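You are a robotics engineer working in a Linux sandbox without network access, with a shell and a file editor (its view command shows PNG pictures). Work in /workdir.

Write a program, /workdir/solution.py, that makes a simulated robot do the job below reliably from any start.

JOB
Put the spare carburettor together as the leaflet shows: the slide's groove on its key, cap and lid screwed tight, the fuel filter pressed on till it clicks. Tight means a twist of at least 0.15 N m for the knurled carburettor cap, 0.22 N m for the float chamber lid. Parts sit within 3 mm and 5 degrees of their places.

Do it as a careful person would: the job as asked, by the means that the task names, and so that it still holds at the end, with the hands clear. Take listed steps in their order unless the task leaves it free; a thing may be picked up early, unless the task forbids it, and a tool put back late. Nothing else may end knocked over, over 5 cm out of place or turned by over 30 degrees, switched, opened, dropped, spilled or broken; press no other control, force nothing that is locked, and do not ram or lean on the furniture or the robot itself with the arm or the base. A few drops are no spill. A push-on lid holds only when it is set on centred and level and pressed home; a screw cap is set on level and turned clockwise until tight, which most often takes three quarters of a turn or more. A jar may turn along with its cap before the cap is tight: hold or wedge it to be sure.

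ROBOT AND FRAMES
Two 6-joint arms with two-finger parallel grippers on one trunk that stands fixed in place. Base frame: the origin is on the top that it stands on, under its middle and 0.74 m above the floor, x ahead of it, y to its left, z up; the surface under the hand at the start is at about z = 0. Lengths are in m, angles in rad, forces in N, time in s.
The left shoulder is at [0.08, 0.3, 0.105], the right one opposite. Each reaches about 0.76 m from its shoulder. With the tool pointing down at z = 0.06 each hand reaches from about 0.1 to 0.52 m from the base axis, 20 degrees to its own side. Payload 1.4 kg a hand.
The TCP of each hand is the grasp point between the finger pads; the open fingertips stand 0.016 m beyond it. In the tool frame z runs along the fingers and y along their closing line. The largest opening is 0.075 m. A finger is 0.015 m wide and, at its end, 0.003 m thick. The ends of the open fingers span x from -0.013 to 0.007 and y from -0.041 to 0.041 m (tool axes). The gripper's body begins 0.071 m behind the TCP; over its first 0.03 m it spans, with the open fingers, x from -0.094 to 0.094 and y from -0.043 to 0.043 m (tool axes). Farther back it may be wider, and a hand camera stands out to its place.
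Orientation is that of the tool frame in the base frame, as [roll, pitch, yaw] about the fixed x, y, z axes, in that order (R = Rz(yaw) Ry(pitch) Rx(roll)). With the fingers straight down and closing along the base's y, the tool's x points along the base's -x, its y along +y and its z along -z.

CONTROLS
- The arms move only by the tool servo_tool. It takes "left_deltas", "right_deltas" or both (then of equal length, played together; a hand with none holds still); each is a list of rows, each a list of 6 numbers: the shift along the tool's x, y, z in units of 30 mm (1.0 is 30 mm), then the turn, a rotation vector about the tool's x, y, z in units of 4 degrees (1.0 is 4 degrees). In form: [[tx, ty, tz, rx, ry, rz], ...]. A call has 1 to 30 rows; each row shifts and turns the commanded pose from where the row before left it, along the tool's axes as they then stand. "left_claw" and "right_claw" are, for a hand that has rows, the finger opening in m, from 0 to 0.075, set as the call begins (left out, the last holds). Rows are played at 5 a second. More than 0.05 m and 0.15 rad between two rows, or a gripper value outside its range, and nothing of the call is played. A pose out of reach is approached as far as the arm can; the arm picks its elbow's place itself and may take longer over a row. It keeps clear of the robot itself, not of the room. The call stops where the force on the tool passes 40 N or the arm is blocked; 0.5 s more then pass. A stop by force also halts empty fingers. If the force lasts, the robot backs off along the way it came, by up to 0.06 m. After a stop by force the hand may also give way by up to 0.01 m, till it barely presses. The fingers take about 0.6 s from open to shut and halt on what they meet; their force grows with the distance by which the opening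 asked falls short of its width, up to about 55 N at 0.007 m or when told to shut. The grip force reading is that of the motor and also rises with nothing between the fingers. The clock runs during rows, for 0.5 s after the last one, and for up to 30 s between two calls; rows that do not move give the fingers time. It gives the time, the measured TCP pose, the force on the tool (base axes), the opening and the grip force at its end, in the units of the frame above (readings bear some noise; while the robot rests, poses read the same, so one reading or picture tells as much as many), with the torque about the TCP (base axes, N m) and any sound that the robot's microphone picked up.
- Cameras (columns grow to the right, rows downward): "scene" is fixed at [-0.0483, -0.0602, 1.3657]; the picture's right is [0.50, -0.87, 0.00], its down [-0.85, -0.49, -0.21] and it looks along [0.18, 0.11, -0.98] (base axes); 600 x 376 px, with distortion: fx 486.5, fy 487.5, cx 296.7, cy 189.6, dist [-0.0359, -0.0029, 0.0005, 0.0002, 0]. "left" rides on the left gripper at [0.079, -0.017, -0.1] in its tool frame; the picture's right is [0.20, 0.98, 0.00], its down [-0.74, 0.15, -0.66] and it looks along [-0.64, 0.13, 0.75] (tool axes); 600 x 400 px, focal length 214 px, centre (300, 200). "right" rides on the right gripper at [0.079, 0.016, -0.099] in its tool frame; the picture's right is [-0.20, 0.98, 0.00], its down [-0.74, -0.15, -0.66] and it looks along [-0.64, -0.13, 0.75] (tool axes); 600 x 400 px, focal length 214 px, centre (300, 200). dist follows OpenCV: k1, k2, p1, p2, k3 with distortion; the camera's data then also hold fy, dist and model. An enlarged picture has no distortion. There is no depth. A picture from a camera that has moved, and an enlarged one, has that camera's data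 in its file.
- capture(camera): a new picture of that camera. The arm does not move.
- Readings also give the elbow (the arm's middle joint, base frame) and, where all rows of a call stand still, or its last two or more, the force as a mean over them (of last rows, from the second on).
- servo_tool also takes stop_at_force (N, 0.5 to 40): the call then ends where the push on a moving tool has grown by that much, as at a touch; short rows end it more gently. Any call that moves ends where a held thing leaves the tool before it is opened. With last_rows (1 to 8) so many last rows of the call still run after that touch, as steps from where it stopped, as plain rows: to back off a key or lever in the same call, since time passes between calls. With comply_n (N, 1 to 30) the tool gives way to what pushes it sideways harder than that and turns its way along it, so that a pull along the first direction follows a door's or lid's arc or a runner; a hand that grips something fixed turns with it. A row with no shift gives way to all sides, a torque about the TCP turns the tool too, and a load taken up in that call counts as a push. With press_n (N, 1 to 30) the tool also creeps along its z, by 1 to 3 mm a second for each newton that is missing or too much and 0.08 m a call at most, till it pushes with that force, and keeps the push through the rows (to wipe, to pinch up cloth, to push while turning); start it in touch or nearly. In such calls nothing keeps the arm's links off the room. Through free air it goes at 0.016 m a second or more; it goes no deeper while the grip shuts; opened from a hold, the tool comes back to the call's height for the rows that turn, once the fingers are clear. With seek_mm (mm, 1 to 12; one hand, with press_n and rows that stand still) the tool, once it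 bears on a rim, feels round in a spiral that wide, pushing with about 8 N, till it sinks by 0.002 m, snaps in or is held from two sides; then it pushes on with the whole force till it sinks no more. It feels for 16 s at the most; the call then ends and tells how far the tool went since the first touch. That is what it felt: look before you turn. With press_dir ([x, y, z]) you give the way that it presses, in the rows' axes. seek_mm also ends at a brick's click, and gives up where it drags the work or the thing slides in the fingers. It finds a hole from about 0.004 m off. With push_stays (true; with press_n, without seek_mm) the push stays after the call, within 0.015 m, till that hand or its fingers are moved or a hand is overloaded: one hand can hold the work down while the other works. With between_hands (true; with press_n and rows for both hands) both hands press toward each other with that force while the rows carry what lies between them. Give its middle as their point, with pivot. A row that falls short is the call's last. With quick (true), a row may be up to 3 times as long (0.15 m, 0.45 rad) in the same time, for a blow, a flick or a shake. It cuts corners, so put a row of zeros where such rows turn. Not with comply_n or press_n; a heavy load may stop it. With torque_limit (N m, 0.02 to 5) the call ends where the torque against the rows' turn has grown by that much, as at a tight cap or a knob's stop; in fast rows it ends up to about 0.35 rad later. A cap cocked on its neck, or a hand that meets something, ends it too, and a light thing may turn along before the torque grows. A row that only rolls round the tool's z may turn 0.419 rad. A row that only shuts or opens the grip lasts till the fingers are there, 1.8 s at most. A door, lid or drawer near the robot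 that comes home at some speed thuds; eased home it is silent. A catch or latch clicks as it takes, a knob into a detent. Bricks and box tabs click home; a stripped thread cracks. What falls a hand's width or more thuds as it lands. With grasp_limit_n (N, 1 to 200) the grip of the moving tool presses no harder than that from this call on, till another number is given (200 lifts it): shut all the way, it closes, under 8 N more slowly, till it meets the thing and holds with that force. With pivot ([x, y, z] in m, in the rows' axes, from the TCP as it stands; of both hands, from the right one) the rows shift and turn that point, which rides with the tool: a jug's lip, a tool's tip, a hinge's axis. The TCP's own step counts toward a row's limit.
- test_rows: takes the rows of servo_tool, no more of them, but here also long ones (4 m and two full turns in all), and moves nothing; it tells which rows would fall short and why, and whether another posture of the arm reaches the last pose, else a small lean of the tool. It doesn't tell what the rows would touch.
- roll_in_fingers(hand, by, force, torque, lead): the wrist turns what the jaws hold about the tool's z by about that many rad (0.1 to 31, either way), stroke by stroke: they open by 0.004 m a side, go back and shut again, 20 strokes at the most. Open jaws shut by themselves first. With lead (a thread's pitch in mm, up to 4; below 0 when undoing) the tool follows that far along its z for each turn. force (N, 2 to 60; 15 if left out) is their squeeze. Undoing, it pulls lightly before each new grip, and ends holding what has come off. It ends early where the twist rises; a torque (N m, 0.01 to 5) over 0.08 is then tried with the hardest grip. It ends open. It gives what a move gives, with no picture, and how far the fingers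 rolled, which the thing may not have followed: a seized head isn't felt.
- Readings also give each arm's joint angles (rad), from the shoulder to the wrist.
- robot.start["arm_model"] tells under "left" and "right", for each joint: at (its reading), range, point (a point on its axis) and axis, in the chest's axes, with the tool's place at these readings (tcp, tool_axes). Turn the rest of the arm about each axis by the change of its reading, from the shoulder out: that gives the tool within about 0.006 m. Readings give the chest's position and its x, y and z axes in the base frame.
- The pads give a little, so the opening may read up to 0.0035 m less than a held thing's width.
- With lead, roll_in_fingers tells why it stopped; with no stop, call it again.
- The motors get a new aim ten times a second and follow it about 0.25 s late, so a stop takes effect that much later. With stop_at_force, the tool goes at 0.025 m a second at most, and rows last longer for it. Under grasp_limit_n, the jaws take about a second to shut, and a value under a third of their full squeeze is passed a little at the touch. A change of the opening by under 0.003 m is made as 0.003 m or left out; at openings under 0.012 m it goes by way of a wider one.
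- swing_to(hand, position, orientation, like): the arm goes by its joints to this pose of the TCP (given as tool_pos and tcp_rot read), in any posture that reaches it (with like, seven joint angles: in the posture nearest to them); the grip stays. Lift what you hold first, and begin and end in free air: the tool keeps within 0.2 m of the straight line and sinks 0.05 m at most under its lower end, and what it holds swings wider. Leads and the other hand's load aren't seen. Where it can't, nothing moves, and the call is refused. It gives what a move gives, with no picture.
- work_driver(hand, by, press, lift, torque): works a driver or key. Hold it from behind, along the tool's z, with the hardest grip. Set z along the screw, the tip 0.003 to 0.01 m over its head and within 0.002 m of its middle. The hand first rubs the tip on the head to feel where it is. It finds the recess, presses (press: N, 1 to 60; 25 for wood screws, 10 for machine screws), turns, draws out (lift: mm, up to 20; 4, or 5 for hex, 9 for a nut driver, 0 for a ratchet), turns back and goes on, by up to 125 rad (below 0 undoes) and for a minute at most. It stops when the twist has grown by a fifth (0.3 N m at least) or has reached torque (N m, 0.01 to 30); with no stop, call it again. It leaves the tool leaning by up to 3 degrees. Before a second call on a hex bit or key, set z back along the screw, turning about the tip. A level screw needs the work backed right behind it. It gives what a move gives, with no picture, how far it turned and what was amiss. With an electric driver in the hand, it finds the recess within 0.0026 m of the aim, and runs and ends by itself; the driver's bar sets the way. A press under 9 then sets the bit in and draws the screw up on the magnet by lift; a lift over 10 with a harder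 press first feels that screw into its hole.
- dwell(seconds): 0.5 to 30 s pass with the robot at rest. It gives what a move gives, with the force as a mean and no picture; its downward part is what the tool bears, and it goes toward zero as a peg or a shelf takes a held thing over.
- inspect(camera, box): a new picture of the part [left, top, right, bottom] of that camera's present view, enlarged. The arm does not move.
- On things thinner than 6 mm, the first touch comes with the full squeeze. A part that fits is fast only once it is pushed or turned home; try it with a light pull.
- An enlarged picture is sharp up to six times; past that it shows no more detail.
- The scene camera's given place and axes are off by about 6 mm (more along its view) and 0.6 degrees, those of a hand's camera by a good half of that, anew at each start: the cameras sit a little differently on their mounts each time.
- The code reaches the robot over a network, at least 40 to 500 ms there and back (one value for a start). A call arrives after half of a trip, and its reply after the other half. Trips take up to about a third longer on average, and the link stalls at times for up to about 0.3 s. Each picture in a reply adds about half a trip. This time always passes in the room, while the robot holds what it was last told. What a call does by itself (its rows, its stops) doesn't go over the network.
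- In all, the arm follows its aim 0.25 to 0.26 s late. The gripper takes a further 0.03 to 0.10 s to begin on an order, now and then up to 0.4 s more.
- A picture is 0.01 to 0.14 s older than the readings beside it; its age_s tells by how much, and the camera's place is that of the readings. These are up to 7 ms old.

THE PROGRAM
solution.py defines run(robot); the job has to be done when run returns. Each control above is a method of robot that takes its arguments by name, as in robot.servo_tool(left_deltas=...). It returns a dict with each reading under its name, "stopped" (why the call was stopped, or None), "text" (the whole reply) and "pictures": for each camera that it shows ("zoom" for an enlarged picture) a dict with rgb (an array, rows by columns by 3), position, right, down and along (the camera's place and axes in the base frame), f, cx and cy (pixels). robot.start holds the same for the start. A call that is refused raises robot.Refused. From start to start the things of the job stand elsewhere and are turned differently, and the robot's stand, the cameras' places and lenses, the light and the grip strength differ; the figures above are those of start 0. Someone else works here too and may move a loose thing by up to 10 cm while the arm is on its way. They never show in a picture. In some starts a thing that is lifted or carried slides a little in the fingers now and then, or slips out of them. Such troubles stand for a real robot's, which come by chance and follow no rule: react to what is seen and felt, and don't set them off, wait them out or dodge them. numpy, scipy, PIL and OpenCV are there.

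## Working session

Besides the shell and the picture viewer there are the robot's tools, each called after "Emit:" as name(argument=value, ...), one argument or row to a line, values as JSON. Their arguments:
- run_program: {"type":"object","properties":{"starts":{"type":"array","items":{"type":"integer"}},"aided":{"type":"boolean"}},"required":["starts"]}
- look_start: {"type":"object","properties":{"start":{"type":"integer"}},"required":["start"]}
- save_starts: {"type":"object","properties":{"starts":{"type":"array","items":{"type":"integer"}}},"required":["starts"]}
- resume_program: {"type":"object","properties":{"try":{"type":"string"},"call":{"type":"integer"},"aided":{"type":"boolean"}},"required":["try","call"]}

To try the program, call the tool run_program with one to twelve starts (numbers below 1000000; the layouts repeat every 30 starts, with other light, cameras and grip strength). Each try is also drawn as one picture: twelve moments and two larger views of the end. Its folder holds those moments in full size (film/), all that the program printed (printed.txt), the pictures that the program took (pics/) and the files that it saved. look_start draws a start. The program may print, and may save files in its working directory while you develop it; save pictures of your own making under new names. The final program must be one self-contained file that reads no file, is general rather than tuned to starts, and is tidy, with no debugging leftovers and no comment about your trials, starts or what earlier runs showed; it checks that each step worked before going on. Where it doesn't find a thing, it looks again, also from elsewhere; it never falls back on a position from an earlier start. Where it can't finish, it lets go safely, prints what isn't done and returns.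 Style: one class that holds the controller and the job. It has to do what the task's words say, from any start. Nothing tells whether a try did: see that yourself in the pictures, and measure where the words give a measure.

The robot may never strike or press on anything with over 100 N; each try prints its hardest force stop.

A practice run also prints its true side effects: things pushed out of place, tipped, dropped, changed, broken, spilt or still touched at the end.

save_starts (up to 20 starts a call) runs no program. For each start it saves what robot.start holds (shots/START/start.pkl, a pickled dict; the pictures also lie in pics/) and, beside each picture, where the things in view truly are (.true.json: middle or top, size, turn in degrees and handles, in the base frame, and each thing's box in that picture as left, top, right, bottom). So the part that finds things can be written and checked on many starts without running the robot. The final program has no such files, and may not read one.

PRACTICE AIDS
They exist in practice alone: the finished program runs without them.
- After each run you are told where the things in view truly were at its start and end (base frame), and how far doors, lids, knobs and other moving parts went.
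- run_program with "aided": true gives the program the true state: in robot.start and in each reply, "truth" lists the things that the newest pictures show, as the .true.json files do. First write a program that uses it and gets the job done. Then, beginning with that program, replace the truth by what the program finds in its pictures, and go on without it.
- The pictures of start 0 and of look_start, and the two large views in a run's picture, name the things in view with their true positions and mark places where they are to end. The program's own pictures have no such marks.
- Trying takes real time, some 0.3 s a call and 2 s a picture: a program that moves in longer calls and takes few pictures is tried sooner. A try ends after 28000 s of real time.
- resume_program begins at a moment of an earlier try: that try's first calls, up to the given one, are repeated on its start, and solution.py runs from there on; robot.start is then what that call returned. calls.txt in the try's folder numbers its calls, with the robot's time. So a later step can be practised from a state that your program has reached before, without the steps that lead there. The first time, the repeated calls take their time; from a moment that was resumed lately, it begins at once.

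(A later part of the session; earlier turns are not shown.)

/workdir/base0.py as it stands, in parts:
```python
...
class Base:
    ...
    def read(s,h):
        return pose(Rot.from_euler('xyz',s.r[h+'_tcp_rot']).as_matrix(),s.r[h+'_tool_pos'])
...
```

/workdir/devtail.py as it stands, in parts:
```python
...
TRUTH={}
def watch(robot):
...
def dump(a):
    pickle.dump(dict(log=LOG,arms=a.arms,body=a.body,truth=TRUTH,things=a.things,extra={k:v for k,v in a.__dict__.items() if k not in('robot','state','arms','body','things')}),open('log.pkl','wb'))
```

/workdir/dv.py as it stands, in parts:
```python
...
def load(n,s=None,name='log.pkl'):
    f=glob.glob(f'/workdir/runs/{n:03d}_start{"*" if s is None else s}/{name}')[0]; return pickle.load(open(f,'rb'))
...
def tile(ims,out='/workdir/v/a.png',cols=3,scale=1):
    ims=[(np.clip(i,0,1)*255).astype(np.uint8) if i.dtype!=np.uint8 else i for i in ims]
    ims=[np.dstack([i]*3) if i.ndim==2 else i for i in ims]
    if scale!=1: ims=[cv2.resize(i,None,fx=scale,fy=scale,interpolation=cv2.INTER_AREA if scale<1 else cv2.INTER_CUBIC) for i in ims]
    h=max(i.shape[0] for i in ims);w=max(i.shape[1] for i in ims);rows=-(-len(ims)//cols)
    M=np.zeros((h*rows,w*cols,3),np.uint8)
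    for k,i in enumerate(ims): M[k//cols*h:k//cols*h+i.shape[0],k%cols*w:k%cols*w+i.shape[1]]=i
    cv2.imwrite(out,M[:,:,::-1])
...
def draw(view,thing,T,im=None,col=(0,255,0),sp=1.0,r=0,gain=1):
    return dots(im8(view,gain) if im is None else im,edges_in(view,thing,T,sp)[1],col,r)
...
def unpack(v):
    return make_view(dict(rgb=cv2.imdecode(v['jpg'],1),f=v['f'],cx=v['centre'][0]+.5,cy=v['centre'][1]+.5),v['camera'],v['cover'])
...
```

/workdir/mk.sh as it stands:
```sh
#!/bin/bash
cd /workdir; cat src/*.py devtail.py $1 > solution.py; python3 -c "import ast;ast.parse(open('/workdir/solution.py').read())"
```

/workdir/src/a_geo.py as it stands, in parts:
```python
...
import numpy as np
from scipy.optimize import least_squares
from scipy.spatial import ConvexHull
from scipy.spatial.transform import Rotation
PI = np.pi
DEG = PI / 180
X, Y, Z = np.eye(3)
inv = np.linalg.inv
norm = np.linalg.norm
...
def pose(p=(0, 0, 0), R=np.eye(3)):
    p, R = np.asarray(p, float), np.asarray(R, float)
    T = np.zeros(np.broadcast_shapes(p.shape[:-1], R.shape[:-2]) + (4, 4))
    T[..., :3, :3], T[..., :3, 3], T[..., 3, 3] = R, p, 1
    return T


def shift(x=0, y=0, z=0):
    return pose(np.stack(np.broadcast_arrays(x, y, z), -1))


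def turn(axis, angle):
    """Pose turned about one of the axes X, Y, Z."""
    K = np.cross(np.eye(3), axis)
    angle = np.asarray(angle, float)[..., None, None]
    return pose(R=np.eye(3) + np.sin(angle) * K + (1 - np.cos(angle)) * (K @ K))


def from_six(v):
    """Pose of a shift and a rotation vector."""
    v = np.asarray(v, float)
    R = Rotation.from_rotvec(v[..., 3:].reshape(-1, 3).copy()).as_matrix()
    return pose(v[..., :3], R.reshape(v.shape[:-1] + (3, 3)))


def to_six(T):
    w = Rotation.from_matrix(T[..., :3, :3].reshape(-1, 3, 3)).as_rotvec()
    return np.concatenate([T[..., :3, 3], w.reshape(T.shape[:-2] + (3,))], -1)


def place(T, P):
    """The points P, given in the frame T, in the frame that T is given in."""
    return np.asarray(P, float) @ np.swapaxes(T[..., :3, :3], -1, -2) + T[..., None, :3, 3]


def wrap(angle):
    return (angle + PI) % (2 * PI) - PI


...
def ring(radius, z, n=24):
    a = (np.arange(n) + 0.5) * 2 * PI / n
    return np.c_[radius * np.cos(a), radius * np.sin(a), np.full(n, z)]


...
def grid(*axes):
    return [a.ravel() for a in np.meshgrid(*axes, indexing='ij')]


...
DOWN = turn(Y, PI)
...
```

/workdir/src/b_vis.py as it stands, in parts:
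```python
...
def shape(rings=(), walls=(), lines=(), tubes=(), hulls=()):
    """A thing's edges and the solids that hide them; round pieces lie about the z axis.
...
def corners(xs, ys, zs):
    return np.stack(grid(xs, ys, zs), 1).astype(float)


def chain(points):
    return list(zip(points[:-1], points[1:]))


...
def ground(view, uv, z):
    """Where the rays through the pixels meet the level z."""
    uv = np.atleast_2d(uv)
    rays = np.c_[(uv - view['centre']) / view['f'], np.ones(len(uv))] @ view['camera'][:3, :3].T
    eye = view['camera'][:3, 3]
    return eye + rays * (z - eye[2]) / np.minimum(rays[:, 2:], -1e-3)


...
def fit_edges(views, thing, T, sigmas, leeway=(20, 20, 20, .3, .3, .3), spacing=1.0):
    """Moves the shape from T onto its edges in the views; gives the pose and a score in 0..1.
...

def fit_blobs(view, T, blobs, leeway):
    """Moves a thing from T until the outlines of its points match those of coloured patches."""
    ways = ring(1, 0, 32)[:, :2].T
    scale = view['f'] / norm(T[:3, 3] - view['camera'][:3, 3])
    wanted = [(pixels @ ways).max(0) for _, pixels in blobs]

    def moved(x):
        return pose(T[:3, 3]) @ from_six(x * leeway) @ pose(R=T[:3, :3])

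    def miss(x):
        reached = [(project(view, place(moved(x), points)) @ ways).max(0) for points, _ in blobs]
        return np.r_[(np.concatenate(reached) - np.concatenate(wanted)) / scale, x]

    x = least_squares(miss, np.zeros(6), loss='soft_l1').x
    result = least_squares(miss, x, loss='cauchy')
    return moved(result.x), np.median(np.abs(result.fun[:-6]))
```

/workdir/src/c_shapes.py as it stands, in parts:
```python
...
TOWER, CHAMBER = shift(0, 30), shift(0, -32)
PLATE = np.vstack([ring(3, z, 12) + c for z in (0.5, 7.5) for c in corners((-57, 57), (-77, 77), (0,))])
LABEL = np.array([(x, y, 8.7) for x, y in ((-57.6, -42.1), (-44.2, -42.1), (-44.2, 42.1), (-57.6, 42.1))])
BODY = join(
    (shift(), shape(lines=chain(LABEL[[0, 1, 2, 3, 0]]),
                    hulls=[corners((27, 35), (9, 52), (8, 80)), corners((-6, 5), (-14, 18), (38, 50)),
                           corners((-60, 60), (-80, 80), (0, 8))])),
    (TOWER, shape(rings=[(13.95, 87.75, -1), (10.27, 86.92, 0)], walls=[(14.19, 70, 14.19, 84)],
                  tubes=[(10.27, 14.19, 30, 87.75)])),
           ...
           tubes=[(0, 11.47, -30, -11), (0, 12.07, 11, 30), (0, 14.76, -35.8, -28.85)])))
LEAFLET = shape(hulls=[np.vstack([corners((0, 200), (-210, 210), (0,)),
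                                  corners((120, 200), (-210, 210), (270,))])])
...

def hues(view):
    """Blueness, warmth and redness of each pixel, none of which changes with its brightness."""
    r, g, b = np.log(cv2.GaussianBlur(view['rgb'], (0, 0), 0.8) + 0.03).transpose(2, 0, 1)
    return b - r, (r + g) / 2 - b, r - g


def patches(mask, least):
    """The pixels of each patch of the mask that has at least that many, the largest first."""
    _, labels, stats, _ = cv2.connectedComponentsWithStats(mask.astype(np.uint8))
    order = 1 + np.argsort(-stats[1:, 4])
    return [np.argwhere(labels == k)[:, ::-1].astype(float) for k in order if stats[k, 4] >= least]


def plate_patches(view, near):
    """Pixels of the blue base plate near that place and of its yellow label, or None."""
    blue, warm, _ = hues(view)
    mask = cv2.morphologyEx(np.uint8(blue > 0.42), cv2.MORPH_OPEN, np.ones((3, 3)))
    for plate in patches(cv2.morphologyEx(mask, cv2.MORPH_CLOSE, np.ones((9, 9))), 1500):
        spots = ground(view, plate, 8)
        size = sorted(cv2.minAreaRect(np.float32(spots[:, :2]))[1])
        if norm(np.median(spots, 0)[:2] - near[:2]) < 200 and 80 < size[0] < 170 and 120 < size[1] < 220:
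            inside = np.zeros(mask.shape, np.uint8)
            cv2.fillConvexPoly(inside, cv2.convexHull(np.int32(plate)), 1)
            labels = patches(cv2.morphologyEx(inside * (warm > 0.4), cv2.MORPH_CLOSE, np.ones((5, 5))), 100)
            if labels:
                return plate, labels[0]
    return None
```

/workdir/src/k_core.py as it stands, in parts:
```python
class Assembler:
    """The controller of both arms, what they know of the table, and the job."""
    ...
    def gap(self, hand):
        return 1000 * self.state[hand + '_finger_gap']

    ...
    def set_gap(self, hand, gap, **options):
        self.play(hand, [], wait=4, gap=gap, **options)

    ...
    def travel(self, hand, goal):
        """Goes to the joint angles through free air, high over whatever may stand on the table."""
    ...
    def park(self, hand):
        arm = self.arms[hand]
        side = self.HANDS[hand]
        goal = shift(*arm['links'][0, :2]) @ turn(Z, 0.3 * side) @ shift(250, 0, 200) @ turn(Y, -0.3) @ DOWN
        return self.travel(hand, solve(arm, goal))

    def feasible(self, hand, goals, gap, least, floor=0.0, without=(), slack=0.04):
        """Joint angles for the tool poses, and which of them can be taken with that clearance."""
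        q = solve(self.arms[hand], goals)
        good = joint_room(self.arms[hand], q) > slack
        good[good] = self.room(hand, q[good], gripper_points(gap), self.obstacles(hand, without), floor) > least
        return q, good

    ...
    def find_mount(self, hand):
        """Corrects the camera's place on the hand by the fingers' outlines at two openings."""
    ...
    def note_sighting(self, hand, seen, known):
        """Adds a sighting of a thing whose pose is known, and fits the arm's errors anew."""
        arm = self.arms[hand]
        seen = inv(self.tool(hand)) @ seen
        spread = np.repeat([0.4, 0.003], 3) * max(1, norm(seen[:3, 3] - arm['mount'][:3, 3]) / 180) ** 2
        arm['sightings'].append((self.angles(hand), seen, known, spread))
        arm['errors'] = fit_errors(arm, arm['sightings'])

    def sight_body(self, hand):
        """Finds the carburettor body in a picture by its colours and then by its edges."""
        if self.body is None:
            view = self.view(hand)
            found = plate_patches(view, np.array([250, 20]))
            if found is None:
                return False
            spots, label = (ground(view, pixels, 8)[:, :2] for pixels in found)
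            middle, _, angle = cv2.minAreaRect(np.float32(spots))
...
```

View /workdir/v/a.png

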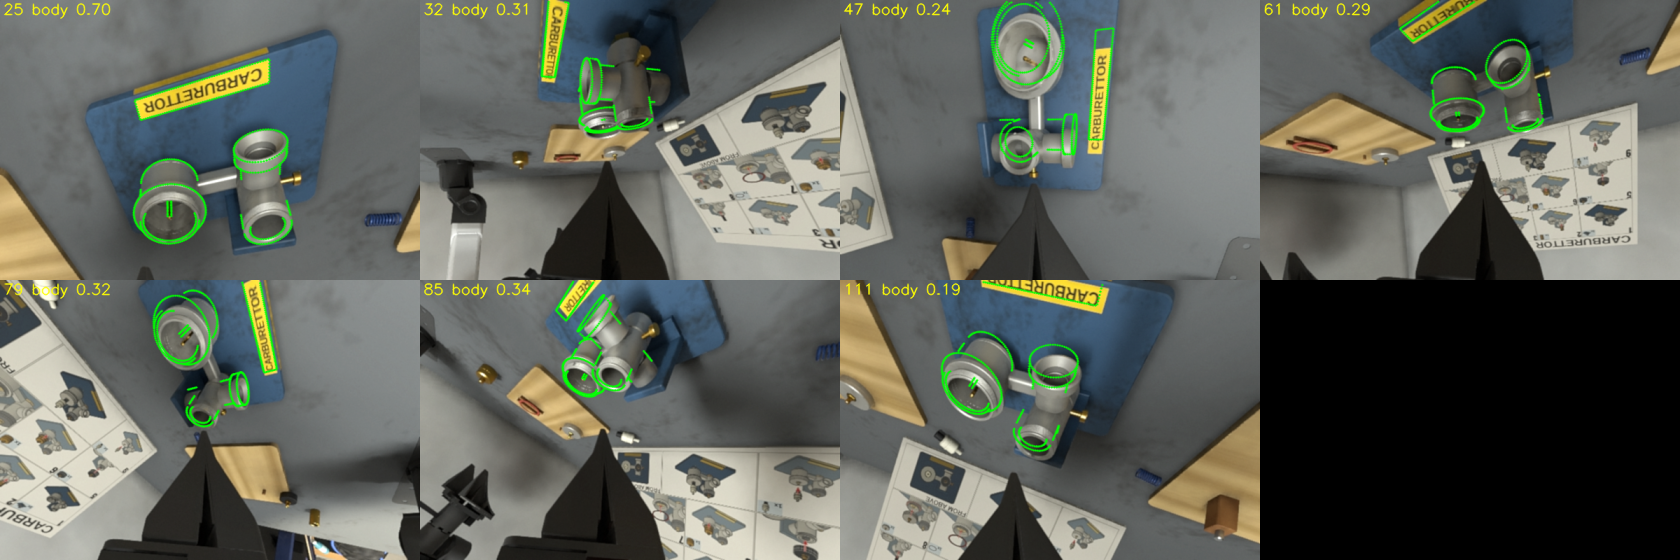

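View /workdir/v/b.png

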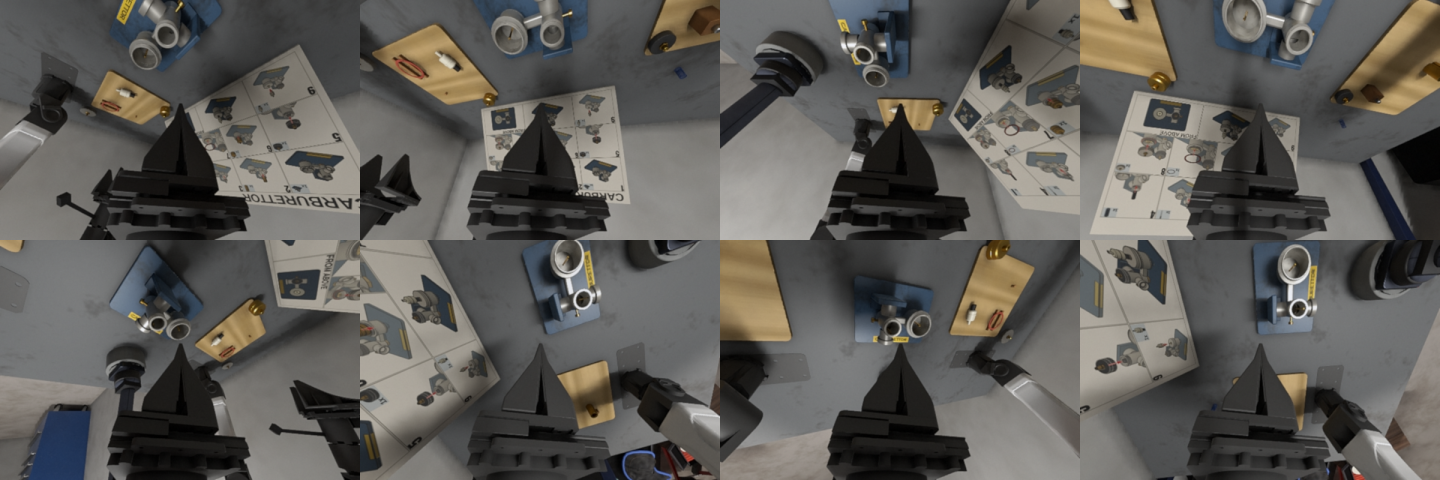

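```bash
cd /workdir && python3 - <<'E'
s=open('src/c_shapes.py').read()
a=s.index('def plate_patches'); s=s[:a]+'''def plate_patches(view):
    """Pixels of the blue base plate and of its yellow label; None for what isn't seen whole."""
    blue, warm, _ = hues(view)
    mask = cv2.morphologyEx(np.uint8(blue > 0.42), cv2.MORPH_OPEN, np.ones((3, 3)))
    for plate in patches(cv2.morphologyEx(mask, cv2.MORPH_CLOSE, np.ones((9, 9))), 1000):
        spots = ground(view, plate, 8)[:, :2]
        size = sorted(cv2.minAreaRect(np.float32(spots))[1])
        if norm(np.median(spots, 0) - (235, 25)) < 220 and 30 < size[0] < 180 and 80 < size[1] < 230:
            inside = cv2.fillConvexPoly(np.zeros_like(mask), cv2.convexHull(np.int32(plate)), 1)
            labels = patches(cv2.morphologyEx(inside * (warm > 0.4), cv2.MORPH_CLOSE, np.ones((5, 5))), 100)
            cut = np.count_nonzero((plate == 0) | (plate == np.array(mask.shape[::-1]) - 1)) > 25
            return plate, labels[0] if labels and not cut else None
    return None, None
'''
open('src/c_shapes.py','w').write(s)
s=open('src/k_core.py').read()
a=s.index('    def sight_body'); s=s[:a]+'''    def framed(self, hand, tools, points, border):
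        """From which of the tool poses the camera has all the points in its picture."""
        Q = place(inv(tools @ self.arms[hand]['mount']), points)
        uv = Q[..., :2] / np.maximum(Q[..., 2:], 1) * self.robot.start['pictures'][hand]['f']
        behind_fingers = uv[..., 1] > np.abs(uv[..., 0]) - 20 - border
        return ((np.abs(uv) < np.array([300, 200]) - border).all(-1) & ~behind_fingers).all(-1)

    def sight_body(self, hand, guess):
        """Finds the body by its colours, then by its edges; gives the best guess of its pose."""
        sightings = len(self.arms[hand]['sightings'])
        view = self.view(hand, place(guess, np.vstack([PLATE, (0, 30, 90)])), 10 if sightings > 2 else 40)
        plate, label = plate_patches(view)
        starts = [guess] if sightings else []
        if plate is not None and self.body is None:
            middle, _, angle = cv2.minAreaRect(np.float32(ground(view, plate, 8)[:, :2]))
            ahead = X[:2] if label is None else middle - ground(view, label, 8).mean(0)[:2]
            quarters = np.round((np.arctan2(ahead[1], ahead[0]) - angle * DEG) / (PI / 2))
            guess = shift(*middle) @ turn(Z, angle * DEG + quarters * PI / 2)
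        if label is not None:
            starts.append(fit_blobs(view, guess, [(PLATE, plate), (LABEL, label)], np.repeat([20, 0.07], 3)))
        fits = [fit_edges([view], BODY, start, (3, 2.5, 2, 1.5, 1, 1, .6, .5, .4)) for start in starts]
        T, score = max(fits, key=lambda fit: fit[1], default=(guess, 0.0))
        self.debug('body', view, BODY, T, score, to_six(inv(guess) @ T) * [1, 1, 1, 57, 57, 57], np.array([f[1] for f in fits]))
        if score < 0.48:
            return guess
        if self.body is None:
            self.body = shift(*T[:2, 3]) @ turn(Z, np.arctan2(T[1, 0], T[0, 0]))
            self.things['body'] = (self.body, BODY)
        self.note_sighting(hand, T @ shift(z=55), self.body @ shift(z=55))
        return self.body

    def calibrate(self, hand):
        """Learns the arm's errors by looking at the carburettor body from many postures."""
        arm = self.arms[hand]
        guess = shift(215, 25) if self.body is None else self.body
        yaw, lean, side, back, height = grid(np.arange(-180, 180, 15) * DEG, np.arange(-20, 31, 10) * DEG,
                                             np.array([-20, 0, 20]) * DEG, (0, 30, 60), (90, 130, 170))
        tried = np.zeros((0, 6))
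        while len(arm['sightings']) < 9 and len(tried) < 18:
            bearing = np.arctan2(*(guess[:3, 3] - arm['links'][0])[1::-1])
            goals = (shift(*guess[:2, 3], 40) @ turn(Z, bearing + yaw) @ turn(Y, -lean) @ turn(X, side)
                     @ shift(-back, 0, height) @ DOWN)
            fresh = len(arm['sightings']) < 3
            keep = self.framed(hand, goals, place(guess, np.vstack([PLATE[::6], (0, 30, 70)])), 18 if fresh else 4)
            q, good = self.feasible(hand, goals[keep], 0, 25, 90 if self.body is not None else 125, slack=0.06)
            novelty = norm((q[:, None] - tried) * (1, 2, 2, 2, 1.5, 0.7), axis=2).min(1, initial=9)
            if not arm['sightings']:
                novelty = np.minimum(novelty, 0.5) + (height / 300 - np.abs(side) - 0.3 * np.abs(yaw))[keep]
            if not good.any():
                break
            tried = np.vstack([tried, q[np.where(good, novelty, -np.inf).argmax()]])
            if self.travel(hand, tried[-1]):
                guess = self.sight_body(hand, guess)
        if len(arm['sightings']) < 4:
            raise RuntimeError(f'the {hand} camera does not find the carburettor body')
'''
open('src/k_core.py','w').write(s)
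s=open('src/b_vis.py').read()
s=s.replace("""    result = least_squares(miss, x, loss='cauchy')
    return moved(result.x), np.median(np.abs(result.fun[:-6]))
""","""    return moved(least_squares(miss, x, loss='cauchy').x)
""")
open('src/b_vis.py','w').write(s)
E
cat > x1.py <<'E'
def run(robot):
    a=Assembler(watch(robot))
    try:
        for h in a.HANDS: a.park(h)
        for h in a.HANDS:
            m=a.arms[h]['mount']; sc=a.find_mount(h); print('mount',sc,to_six(m@inv(a.arms[h]['mount']))*[1,1,1,57,57,57])
            a.calibrate(h)
            a.park(h)
    finally: dump(a)
E
./mk.sh x1.py
```

```text
(no output)
```

Emit:
run_program(
  starts=[12],
  aided=true,
)

```text
start 12: the program ran to its end; ended at 180 s after 71 calls; force stops 0; side effects: none; picture: runs/011_start12/film.png
truly, at the start (base frame, m): spare carburettor middle [0.185, 0.027, 0.046], turned -90.0 degrees; throttle slide middle [0.194, 0.337, 0.026], turned -42.0 degrees; slide spring middle [0.376, 0.296, 0.013], turned -67.0 degrees; brass float middle [0.337, -0.165, 0.027], turned 125.0 degrees; red fibre washer middle [0.2, -0.283, 0.018], turned -90.0 degrees; knurled carburettor cap middle [0.288, 0.228, 0.022], turned -94.0 degrees; float chamber lid middle [0.153, -0.393, 0.013], turned -30.0 degrees; fuel filter middle [0.209, -0.175, 0.019], turned -62.0 degrees; float parts board middle [0.245, -0.238, 0.01], turned -90.0 degrees; slide parts board middle [0.22, 0.312, 0.023], turned -90.0 degrees; carburettor leaflet middle [0.488, -0.037, 0.133], turned -90.0 degrees
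truly, at the end (base frame, m): spare carburettor middle [0.185, 0.027, 0.046], turned -90.0 degrees; throttle slide middle [0.194, 0.337, 0.026], turned -42.0 degrees; slide spring middle [0.376, 0.296, 0.013], turned -67.0 degrees; brass float middle [0.337, -0.165, 0.027], turned 125.0 degrees; red fibre washer middle [0.2, -0.283, 0.018], turned -90.0 degrees; knurled carburettor cap middle [0.288, 0.228, 0.022], turned -94.0 degrees; fuel filter middle [0.209, -0.175, 0.019], turned -62.0 degrees; slide parts board middle [0.22, 0.312, 0.023], turned -90.0 degrees; float parts board middle [0.245, -0.238, 0.01], turned -90.0 degrees; carburettor leaflet middle [0.488, -0.037, 0.133], turned -90.0 degrees
mount 0.5723048366526573 [ 1.57  0.35 -1.42 -0.23 -0.47 -0.08]
   21 body 0.72 [-12.     3.42   6.07  -0.81   0.45  -0.3 ] [0.72]
   27 body 0.59 [-6.95  3.58 -3.57  1.23  0.61 -0.75] [0.3  0.59]
   33 body 0.40 [-6.19 -2.47 -1.16 -2.06  1.   -1.69] [0.4]
   42 body 0.67 [-2.59  1.86  2.4  -0.53  0.97 -0.14] [0.67 0.66]
   48 body 0.66 [ 1.47  1.74 -1.3  -0.48  0.15  0.46] [0.66]
   54 body 0.66 [-2.87  2.08 -0.18 -0.26  0.16 -0.07] [0.66]
   62 body 0.72 [-1.86  0.72 -1.25  0.44  0.17  0.02] [0.72 0.33]
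   69 body 0.64 [ 1.41 -0.26  0.49 -0.36  0.19 -0.01] [0.64]
   74 body 0.69 [ 0.02 -0.93  0.01  0.23 -0.61  0.08] [0.69]
   80 body 0.72 [ 0.35  0.22 -0.5   0.15 -0.29  0.08] [0.72 0.21]
mount 0.6366813787017879 [10.92  3.47 -6.29  0.04  0.03 -0.09]
  104 body 0.76 [-3.21  1.44  0.94  1.03  4.   -6.99] [0.76]
  110 body 0.24 [ -0.95   6.91 -10.49   5.62  -1.94  -1.63] [0.24]
  117 body 0.27 [-4.67 -2.72 -5.25 -1.23  0.74 -0.39] [0.27]
  122 body 0.25 [  2.44 -12.28   2.55  -4.26  -1.18  -0.53] [0.25]
  127 body 0.32 [-5.65 -1.46 -6.7  -2.23 -0.47 -0.26] [0.32]
  133 body 0.72 [-2.56 -3.56 -2.3  -0.63  0.34 -0.35] [0.72 0.13]
  138 body 0.75 [-4.06  0.01 -0.28 -0.62  0.35 -0.27] [0.75]
  143 body 0.62 [ 0.75 -1.23 -2.19  0.44  0.41 -0.44] [0.62]
  150 body 0.68 [-1.03  1.14 -0.07 -0.12 -0.22  0.12] [0.68]
  154 body 0.72 [ 1.38  0.7   0.47  0.16 -0.05 -0.13] [0.72 0.12]
  159 body 0.64 [-0.09  0.49  0.4  -0.08 -0.63 -0.47] [0.64]
  167 body 0.61 [-1.44 -0.17 -0.21 -0.04  0.66 -0.03] [0.61 0.16]
  173 body 0.66 [-0.35 -0.25  0.05  0.27  0.09  0.07] [0.66 0.1 ]
```

```bash
cd /workdir && python3 - <<'E'
from dv import *
L=load(11,12)['log']
ims=[]
for i in (1,2,3,6,11,12,13,15):
    e=L[i]; v=unpack(e['view']); blue,warm,_=hues(v); im=draw(v,BODY,e['T'],gain=1.2,r=1,sp=2)
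    plate,label=plate_patches(v)
    if plate is not None: cv2.polylines(im,[cv2.convexHull(np.int32(plate))],True,(255,0,0))
    if label is not None: cv2.polylines(im,[cv2.convexHull(np.int32(label))],True,(255,0,255))
    ims+=[im,np.dstack([warm/1.2,blue>0.42,blue/1.2])]
tile(ims,cols=4,scale=.7)
E
```

```text
(no output)
```

View /workdir/v/a.png

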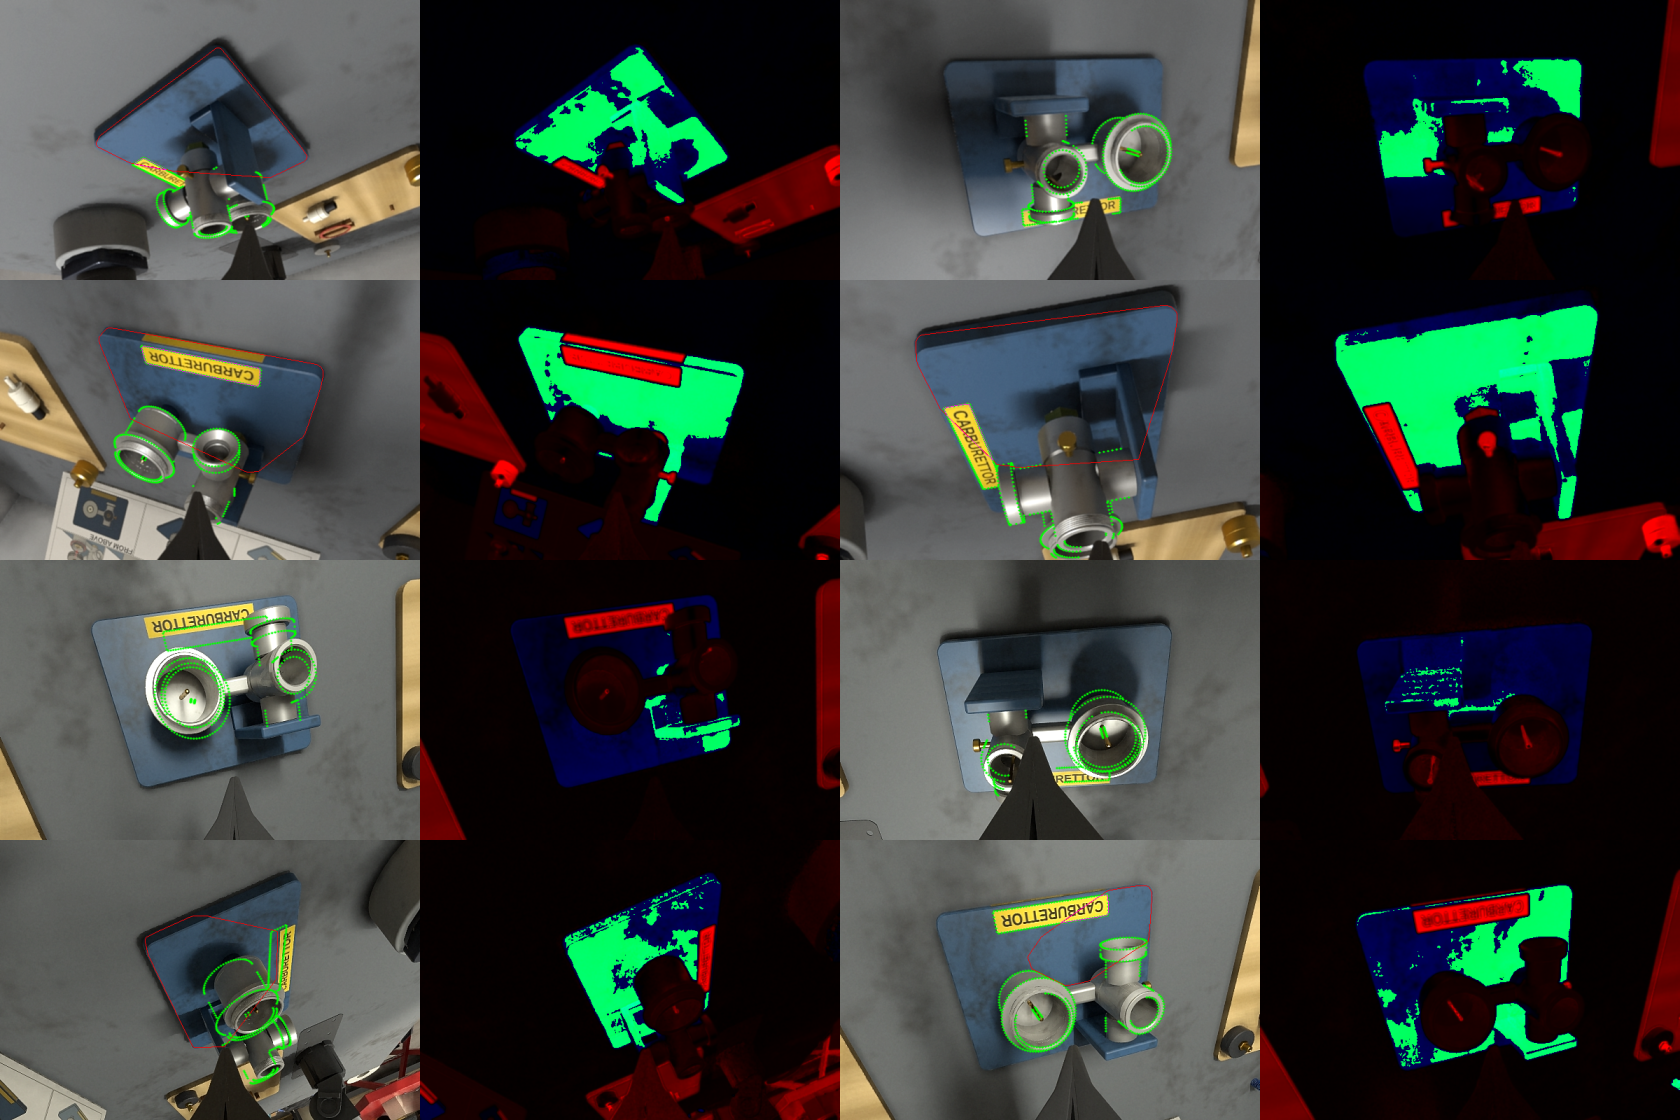

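```bash
cd /workdir && python3 - <<'E'
s=open('src/c_shapes.py').read()
a=s.index('def hues'); s=s[:a]+'''def hues(view):
    """Logs of red over green and of blue over green, with the grey of the table taken as white."""
    logs = np.log(cv2.GaussianBlur(view['rgb'], (0, 0), 0.8) + 0.03)
    tint = logs[..., ::2] - logs[..., 1:2]
    greyish = tint[np.abs(tint).max(-1) < 0.22]
    tint = tint - (np.median(greyish, 0) if len(greyish) > 1000 else 0)
    return tint[..., 0], tint[..., 1]


def patches(mask, least):
    """The pixels of each patch of the mask that has at least that many, the largest first."""
    _, labels, stats, _ = cv2.connectedComponentsWithStats(mask.astype(np.uint8))
    order = 1 + np.argsort(-stats[1:, 4])
    return [np.argwhere(labels == k)[:, ::-1].astype(float) for k in order if stats[k, 4] >= least]


def mask_view(view, pixels):
    """The view with nothing in it but the filled outline of these pixels."""
    mask = cv2.fillConvexPoly(np.zeros_like(view['rgb']), cv2.convexHull(np.int32(pixels)), (1, 1, 1))
    return dict(view, soft=cv2.GaussianBlur(mask, (0, 0), 1.5))


def plate_pixels(view, near):
    """Pixels of the blue base plate, if it shows within 170 mm of that place."""
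    red, blue = hues(view)
    blueness = cv2.GaussianBlur(blue - red, (0, 0), 1.5)
    if np.count_nonzero(blueness > 0.2) < 2000:
        return None
    found = patches(blueness > np.median(blueness[blueness > 0.2]) / 2, 150)
    middles = np.array([np.median(ground(view, pixels, 8), 0) for pixels in found])
    main = np.flatnonzero(norm(middles[:, :2] - near[:2], axis=1) < 170)
    if len(main) == 0 or len(found[main[0]]) < 2000:
        return None
    return np.vstack([pixels for pixels, middle in zip(found, middles)
                      if norm(middle - middles[main[0]]) < 105 and len(pixels) > len(found[main[0]]) / 50])
'''
s=s.replace("PLATE = np.vstack([ring(3, z, 12) + c for z in (0.5, 7.5) for c in corners((-57, 57), (-77, 77), (0,))])\n","PLATE = np.array([(-60, -80, 5), (60, -80, 5), (60, 80, 5), (-60, 80, 5)])\n")
s=s.replace("LEAFLET = ","PLATE_RIM = dict(shape(lines=chain(PLATE[[0, 1, 2, 3, 0]])), tubes=BODY['tubes'])\nLEAFLET = ")
open('src/c_shapes.py','w').write(s)
s=open('src/b_vis.py').read()
a=s.index('\n\ndef fit_blobs'); s=s[:a]
open('src/b_vis.py','w').write(s)
s=open('src/a_geo.py').read().replace("from scipy.optimize import least_squares\n","")
open('src/a_geo.py','w').write(s)
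s=open('src/k_core.py').read()
a=s.index("        plate, label = plate_patches(view)"); b=s.index("        fits = [fit_edges([view], BODY")
s=s[:a]+'''        starts, pixels = [guess] if sightings else [], plate_pixels(view, guess[:3, 3])
        if pixels is not None:
            rough = [guess]
            if self.body is None:
                middle, size, angle = cv2.minAreaRect(np.float32(ground(view, pixels, 5)[:, :2]))
                yaw = angle * DEG + PI / 2 * (size[0] > size[1])
                rough = [shift(*middle) @ turn(Z, yaw + half) for half in (0, PI)]
                guess = shift(*middle)
            starts += [fit_edges([mask_view(view, pixels)], PLATE_RIM, T, (30, 20, 12, 8, 5, 3, 2),
                                 (10, 10, 10, .02, .02, .1), 4)[0] for T in rough]
'''+s[b:]
s=s.replace("PLATE[::6]","PLATE")
open('src/k_core.py','w').write(s)
E
cat > t3.py <<'E'
from dv import *
D=load(11,12); L=D['log']; ims=[]; rng=np.random.default_rng(0)
for e in L:
    v=unpack(e['view']); T0=e['T']; pix=plate_pixels(v,T0[:3,3]); mv=mask_view(v,pix); out=[]
    for k in range(5):
        g=T0@from_six(rng.normal(size=6)*[8,8,6,.03,.03,.05])
        T1=fit_edges([mv],PLATE_RIM,g,(30,20,12,8,5,3,2),(10,10,10,.02,.02,.1),4)[0]
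        T,sc=fit_edges([v],BODY,T1,(3,2.5,2,1.5,1,1,.6,.5,.4)); out.append(sc)
    print('%.2f'%e['rest'][0],np.array(out),to_six(inv(T)@T1)*[1,1,1,57,57,57])
    im=draw(v,PLATE_RIM,T1,r=1,sp=3); cv2.polylines(im,[cv2.convexHull(np.int32(pix))],True,(255,0,0)); ims.append(im)
tile(ims,cols=6,scale=.5)
E
python3 t3.py
```

```text
0.72 [0.72 0.72 0.72 0.72 0.72] [-0.39  0.95  2.84 -1.18 -0.88 -0.04]
0.59 [0.59 0.59 0.59 0.59 0.59] [ 4.04 10.19  5.24  0.51 -0.58 -0.07]
0.40 [0.62 0.25 0.62 0.62 0.62] [ 0.6   0.67  4.95  0.81 -0.26  0.14]
0.67 [0.38 0.38 0.38 0.38 0.38] [-1.7  -3.76  0.84 -0.53  0.01 -2.31]
0.66 [0.66 0.66 0.66 0.66 0.66] [-0.04  0.12  4.62  0.59 -1.53 -0.04]
0.66 [0.66 0.66 0.66 0.66 0.66] [-0.08 -0.66  3.15  1.49 -2.62  0.03]
0.72 [0.72 0.29 0.72 0.72 0.72] [ 0.2   6.24  4.42 -2.45 -1.18  0.45]
0.64 [0.64 0.64 0.64 0.64 0.24] [-0.34 -1.63 -0.05 -1.72 -0.48 -1.88]
0.69 [0.69 0.69 0.69 0.69 0.69] [ 1.6   1.71  4.84  0.36 -1.77  0.19]
0.72 [0.72 0.72 0.72 0.72 0.72] [-0.19 10.11 10.69 -0.39 -1.33  0.21]
0.76 [0.76 0.76 0.76 0.76 0.76] [-1.75 -7.19  5.81  1.24  0.51  0.21]
0.24 [0.33 0.32 0.35 0.17 0.22] [ 4.54 -3.84  6.22 -2.   -3.18 -0.17]
0.27 [0.57 0.57 0.57 0.57 0.57] [ 1.74  0.62  4.11 -1.91  0.23  0.24]
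0.25 [0.48 0.75 0.75 0.75 0.75] [ 0.4  -8.22  0.52 -1.74 -0.27 -0.24]
0.32 [0.42 0.33 0.57 0.57 0.57] [ 1.16 -0.35  6.89 -1.16  0.35 -0.17]
0.72 [0.72 0.72 0.72 0.72 0.3 ] [-0.89  0.5   7.88  0.47 -3.7  -0.31]
0.75 [0.75 0.75 0.75 0.75 0.75] [ 0.2  -5.38  3.41  0.98  0.68  0.14]
0.62 [0.62 0.62 0.62 0.62 0.62] [-0.06 -0.65  6.75  1.33 -3.48 -0.33]
0.68 [0.68 0.68 0.68 0.68 0.68] [ 0.54 -1.95  4.84  0.88  1.56  0.  ]
0.72 [0.72 0.72 0.72 0.72 0.72] [-0.13 -5.45  4.69 -0.74 -2.13 -0.9 ]
0.64 [0.64 0.64 0.64 0.64 0.64] [ 4.89 -2.82  5.98 -2.26 -0.01  0.59]
0.61 [0.41 0.41 0.41 0.41 0.41] [-1.09  0.23  4.53  1.29 -3.57  1.14]
0.66 [0.22 0.66 0.66 0.66 0.66] [-0.8  -0.59  9.68  0.85  0.01 -0.16]
```

```bash
cd /workdir && sed -i 's/^PLATE = .*/PLATE = np.array([(-61, -81.5, 5), (61, -81.5, 5), (61, 81.5, 5), (-61, 81.5, 5)])/' src/c_shapes.py && cat >> src/k_core.py <<'E'

    def look_at(self, hand, point, reach, floor, way=0.0):
        """Takes the camera to where it has the point before the fingers, about reach mm off.

        way: how far the view should come from the side rather than from the arm's base.
        """
        yaw, lean, far = grid(np.arange(-180, 180, 15) * DEG, np.arange(-10, 46, 5) * DEG, (0.8, 1, 1.2))
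        bearing = np.arctan2(*(point - self.arms[hand]['links'][0])[1::-1])
        goals = pose(point) @ turn(Z, bearing + yaw) @ turn(Y, -lean) @ shift(-5, 0, reach * far) @ DOWN
        q, good = self.feasible(hand, goals, self.gap(hand), 15, floor)
        cost = 0.3 * np.abs(wrap(yaw - way)) + np.abs(lean) + np.abs(far - 1)
        return any(self.travel(hand, q[k]) for k in np.flatnonzero(good)[np.argsort(cost[good])][:3])
E
cat > x2.py <<'E'
NAMES={'left':['throttle slide','jet needle','slide spring','knurled carburettor cap'],'right':['brass float','red fibre washer','float chamber lid','fuel filter']}
def run(robot):
    a=Assembler(watch(robot)); import io,contextlib
    buf=io.StringIO()
    try:
      with contextlib.redirect_stdout(buf):
        for h in a.HANDS: a.park(h)
        for h,sg in a.HANDS.items():
            m=a.arms[h]['mount']; sc=a.find_mount(h); print('mount',sc,to_six(m@inv(a.arms[h]['mount']))*[1,1,1,57,57,57])
            a.calibrate(h)
            t=TRUTH['carburettor leaflet']; a.things['leaflet']=(pose(np.array(t['centre'])*[1000,1000,0])@turn(Z,(t['yaw']+90)*DEG)@shift(-100),LEAFLET)
            for r,b in((190,-45),(290,-50),(400,-35),(400,-5),(290,-5),(400,22),(290,35),(190,35)):
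                p=np.r_[60+r*np.cos(b*DEG),sg*(300+r*np.sin(b*DEG)),0]
                if a.look_at(h,p,170,90):
                    a.debug('survey '+h,a.view(h,box=(90,0,510,280)))
                    if b in(-35,-45): a.debug('wide '+h,a.view(h))
                else: print('no survey pose',p)
            for n in NAMES[h]:
                if n not in TRUTH: continue
                c=np.array(TRUTH[n]['centre'])*1000; a.set_gap(h,75 if n[0] in 'rk' or 'lid' in n else 45)
                for way,reach in((-1.2,55),(0.3,50),(1.5,45)):
                    p=c.copy(); p[2]=TRUTH[n]['foot_top_z'][1]*1000-5
                    if a.look_at(h,p,reach,max(40,p[2]+15),way): a.debug(n,a.view(h,c[None],48))
                    else: print('no look pose',n)
            a.park(h)
    finally:
        dump(a); open('out.txt','w').write(buf.getvalue())
        print(*[l for l in buf.getvalue().split('\n') if l.startswith(('no','   !'))],[len(x['sightings']) for x in a.arms.values()],sum('body' in l for l in buf.getvalue().split('\n')))
E
./mk.sh x2.py
```

```text
(no output)
```

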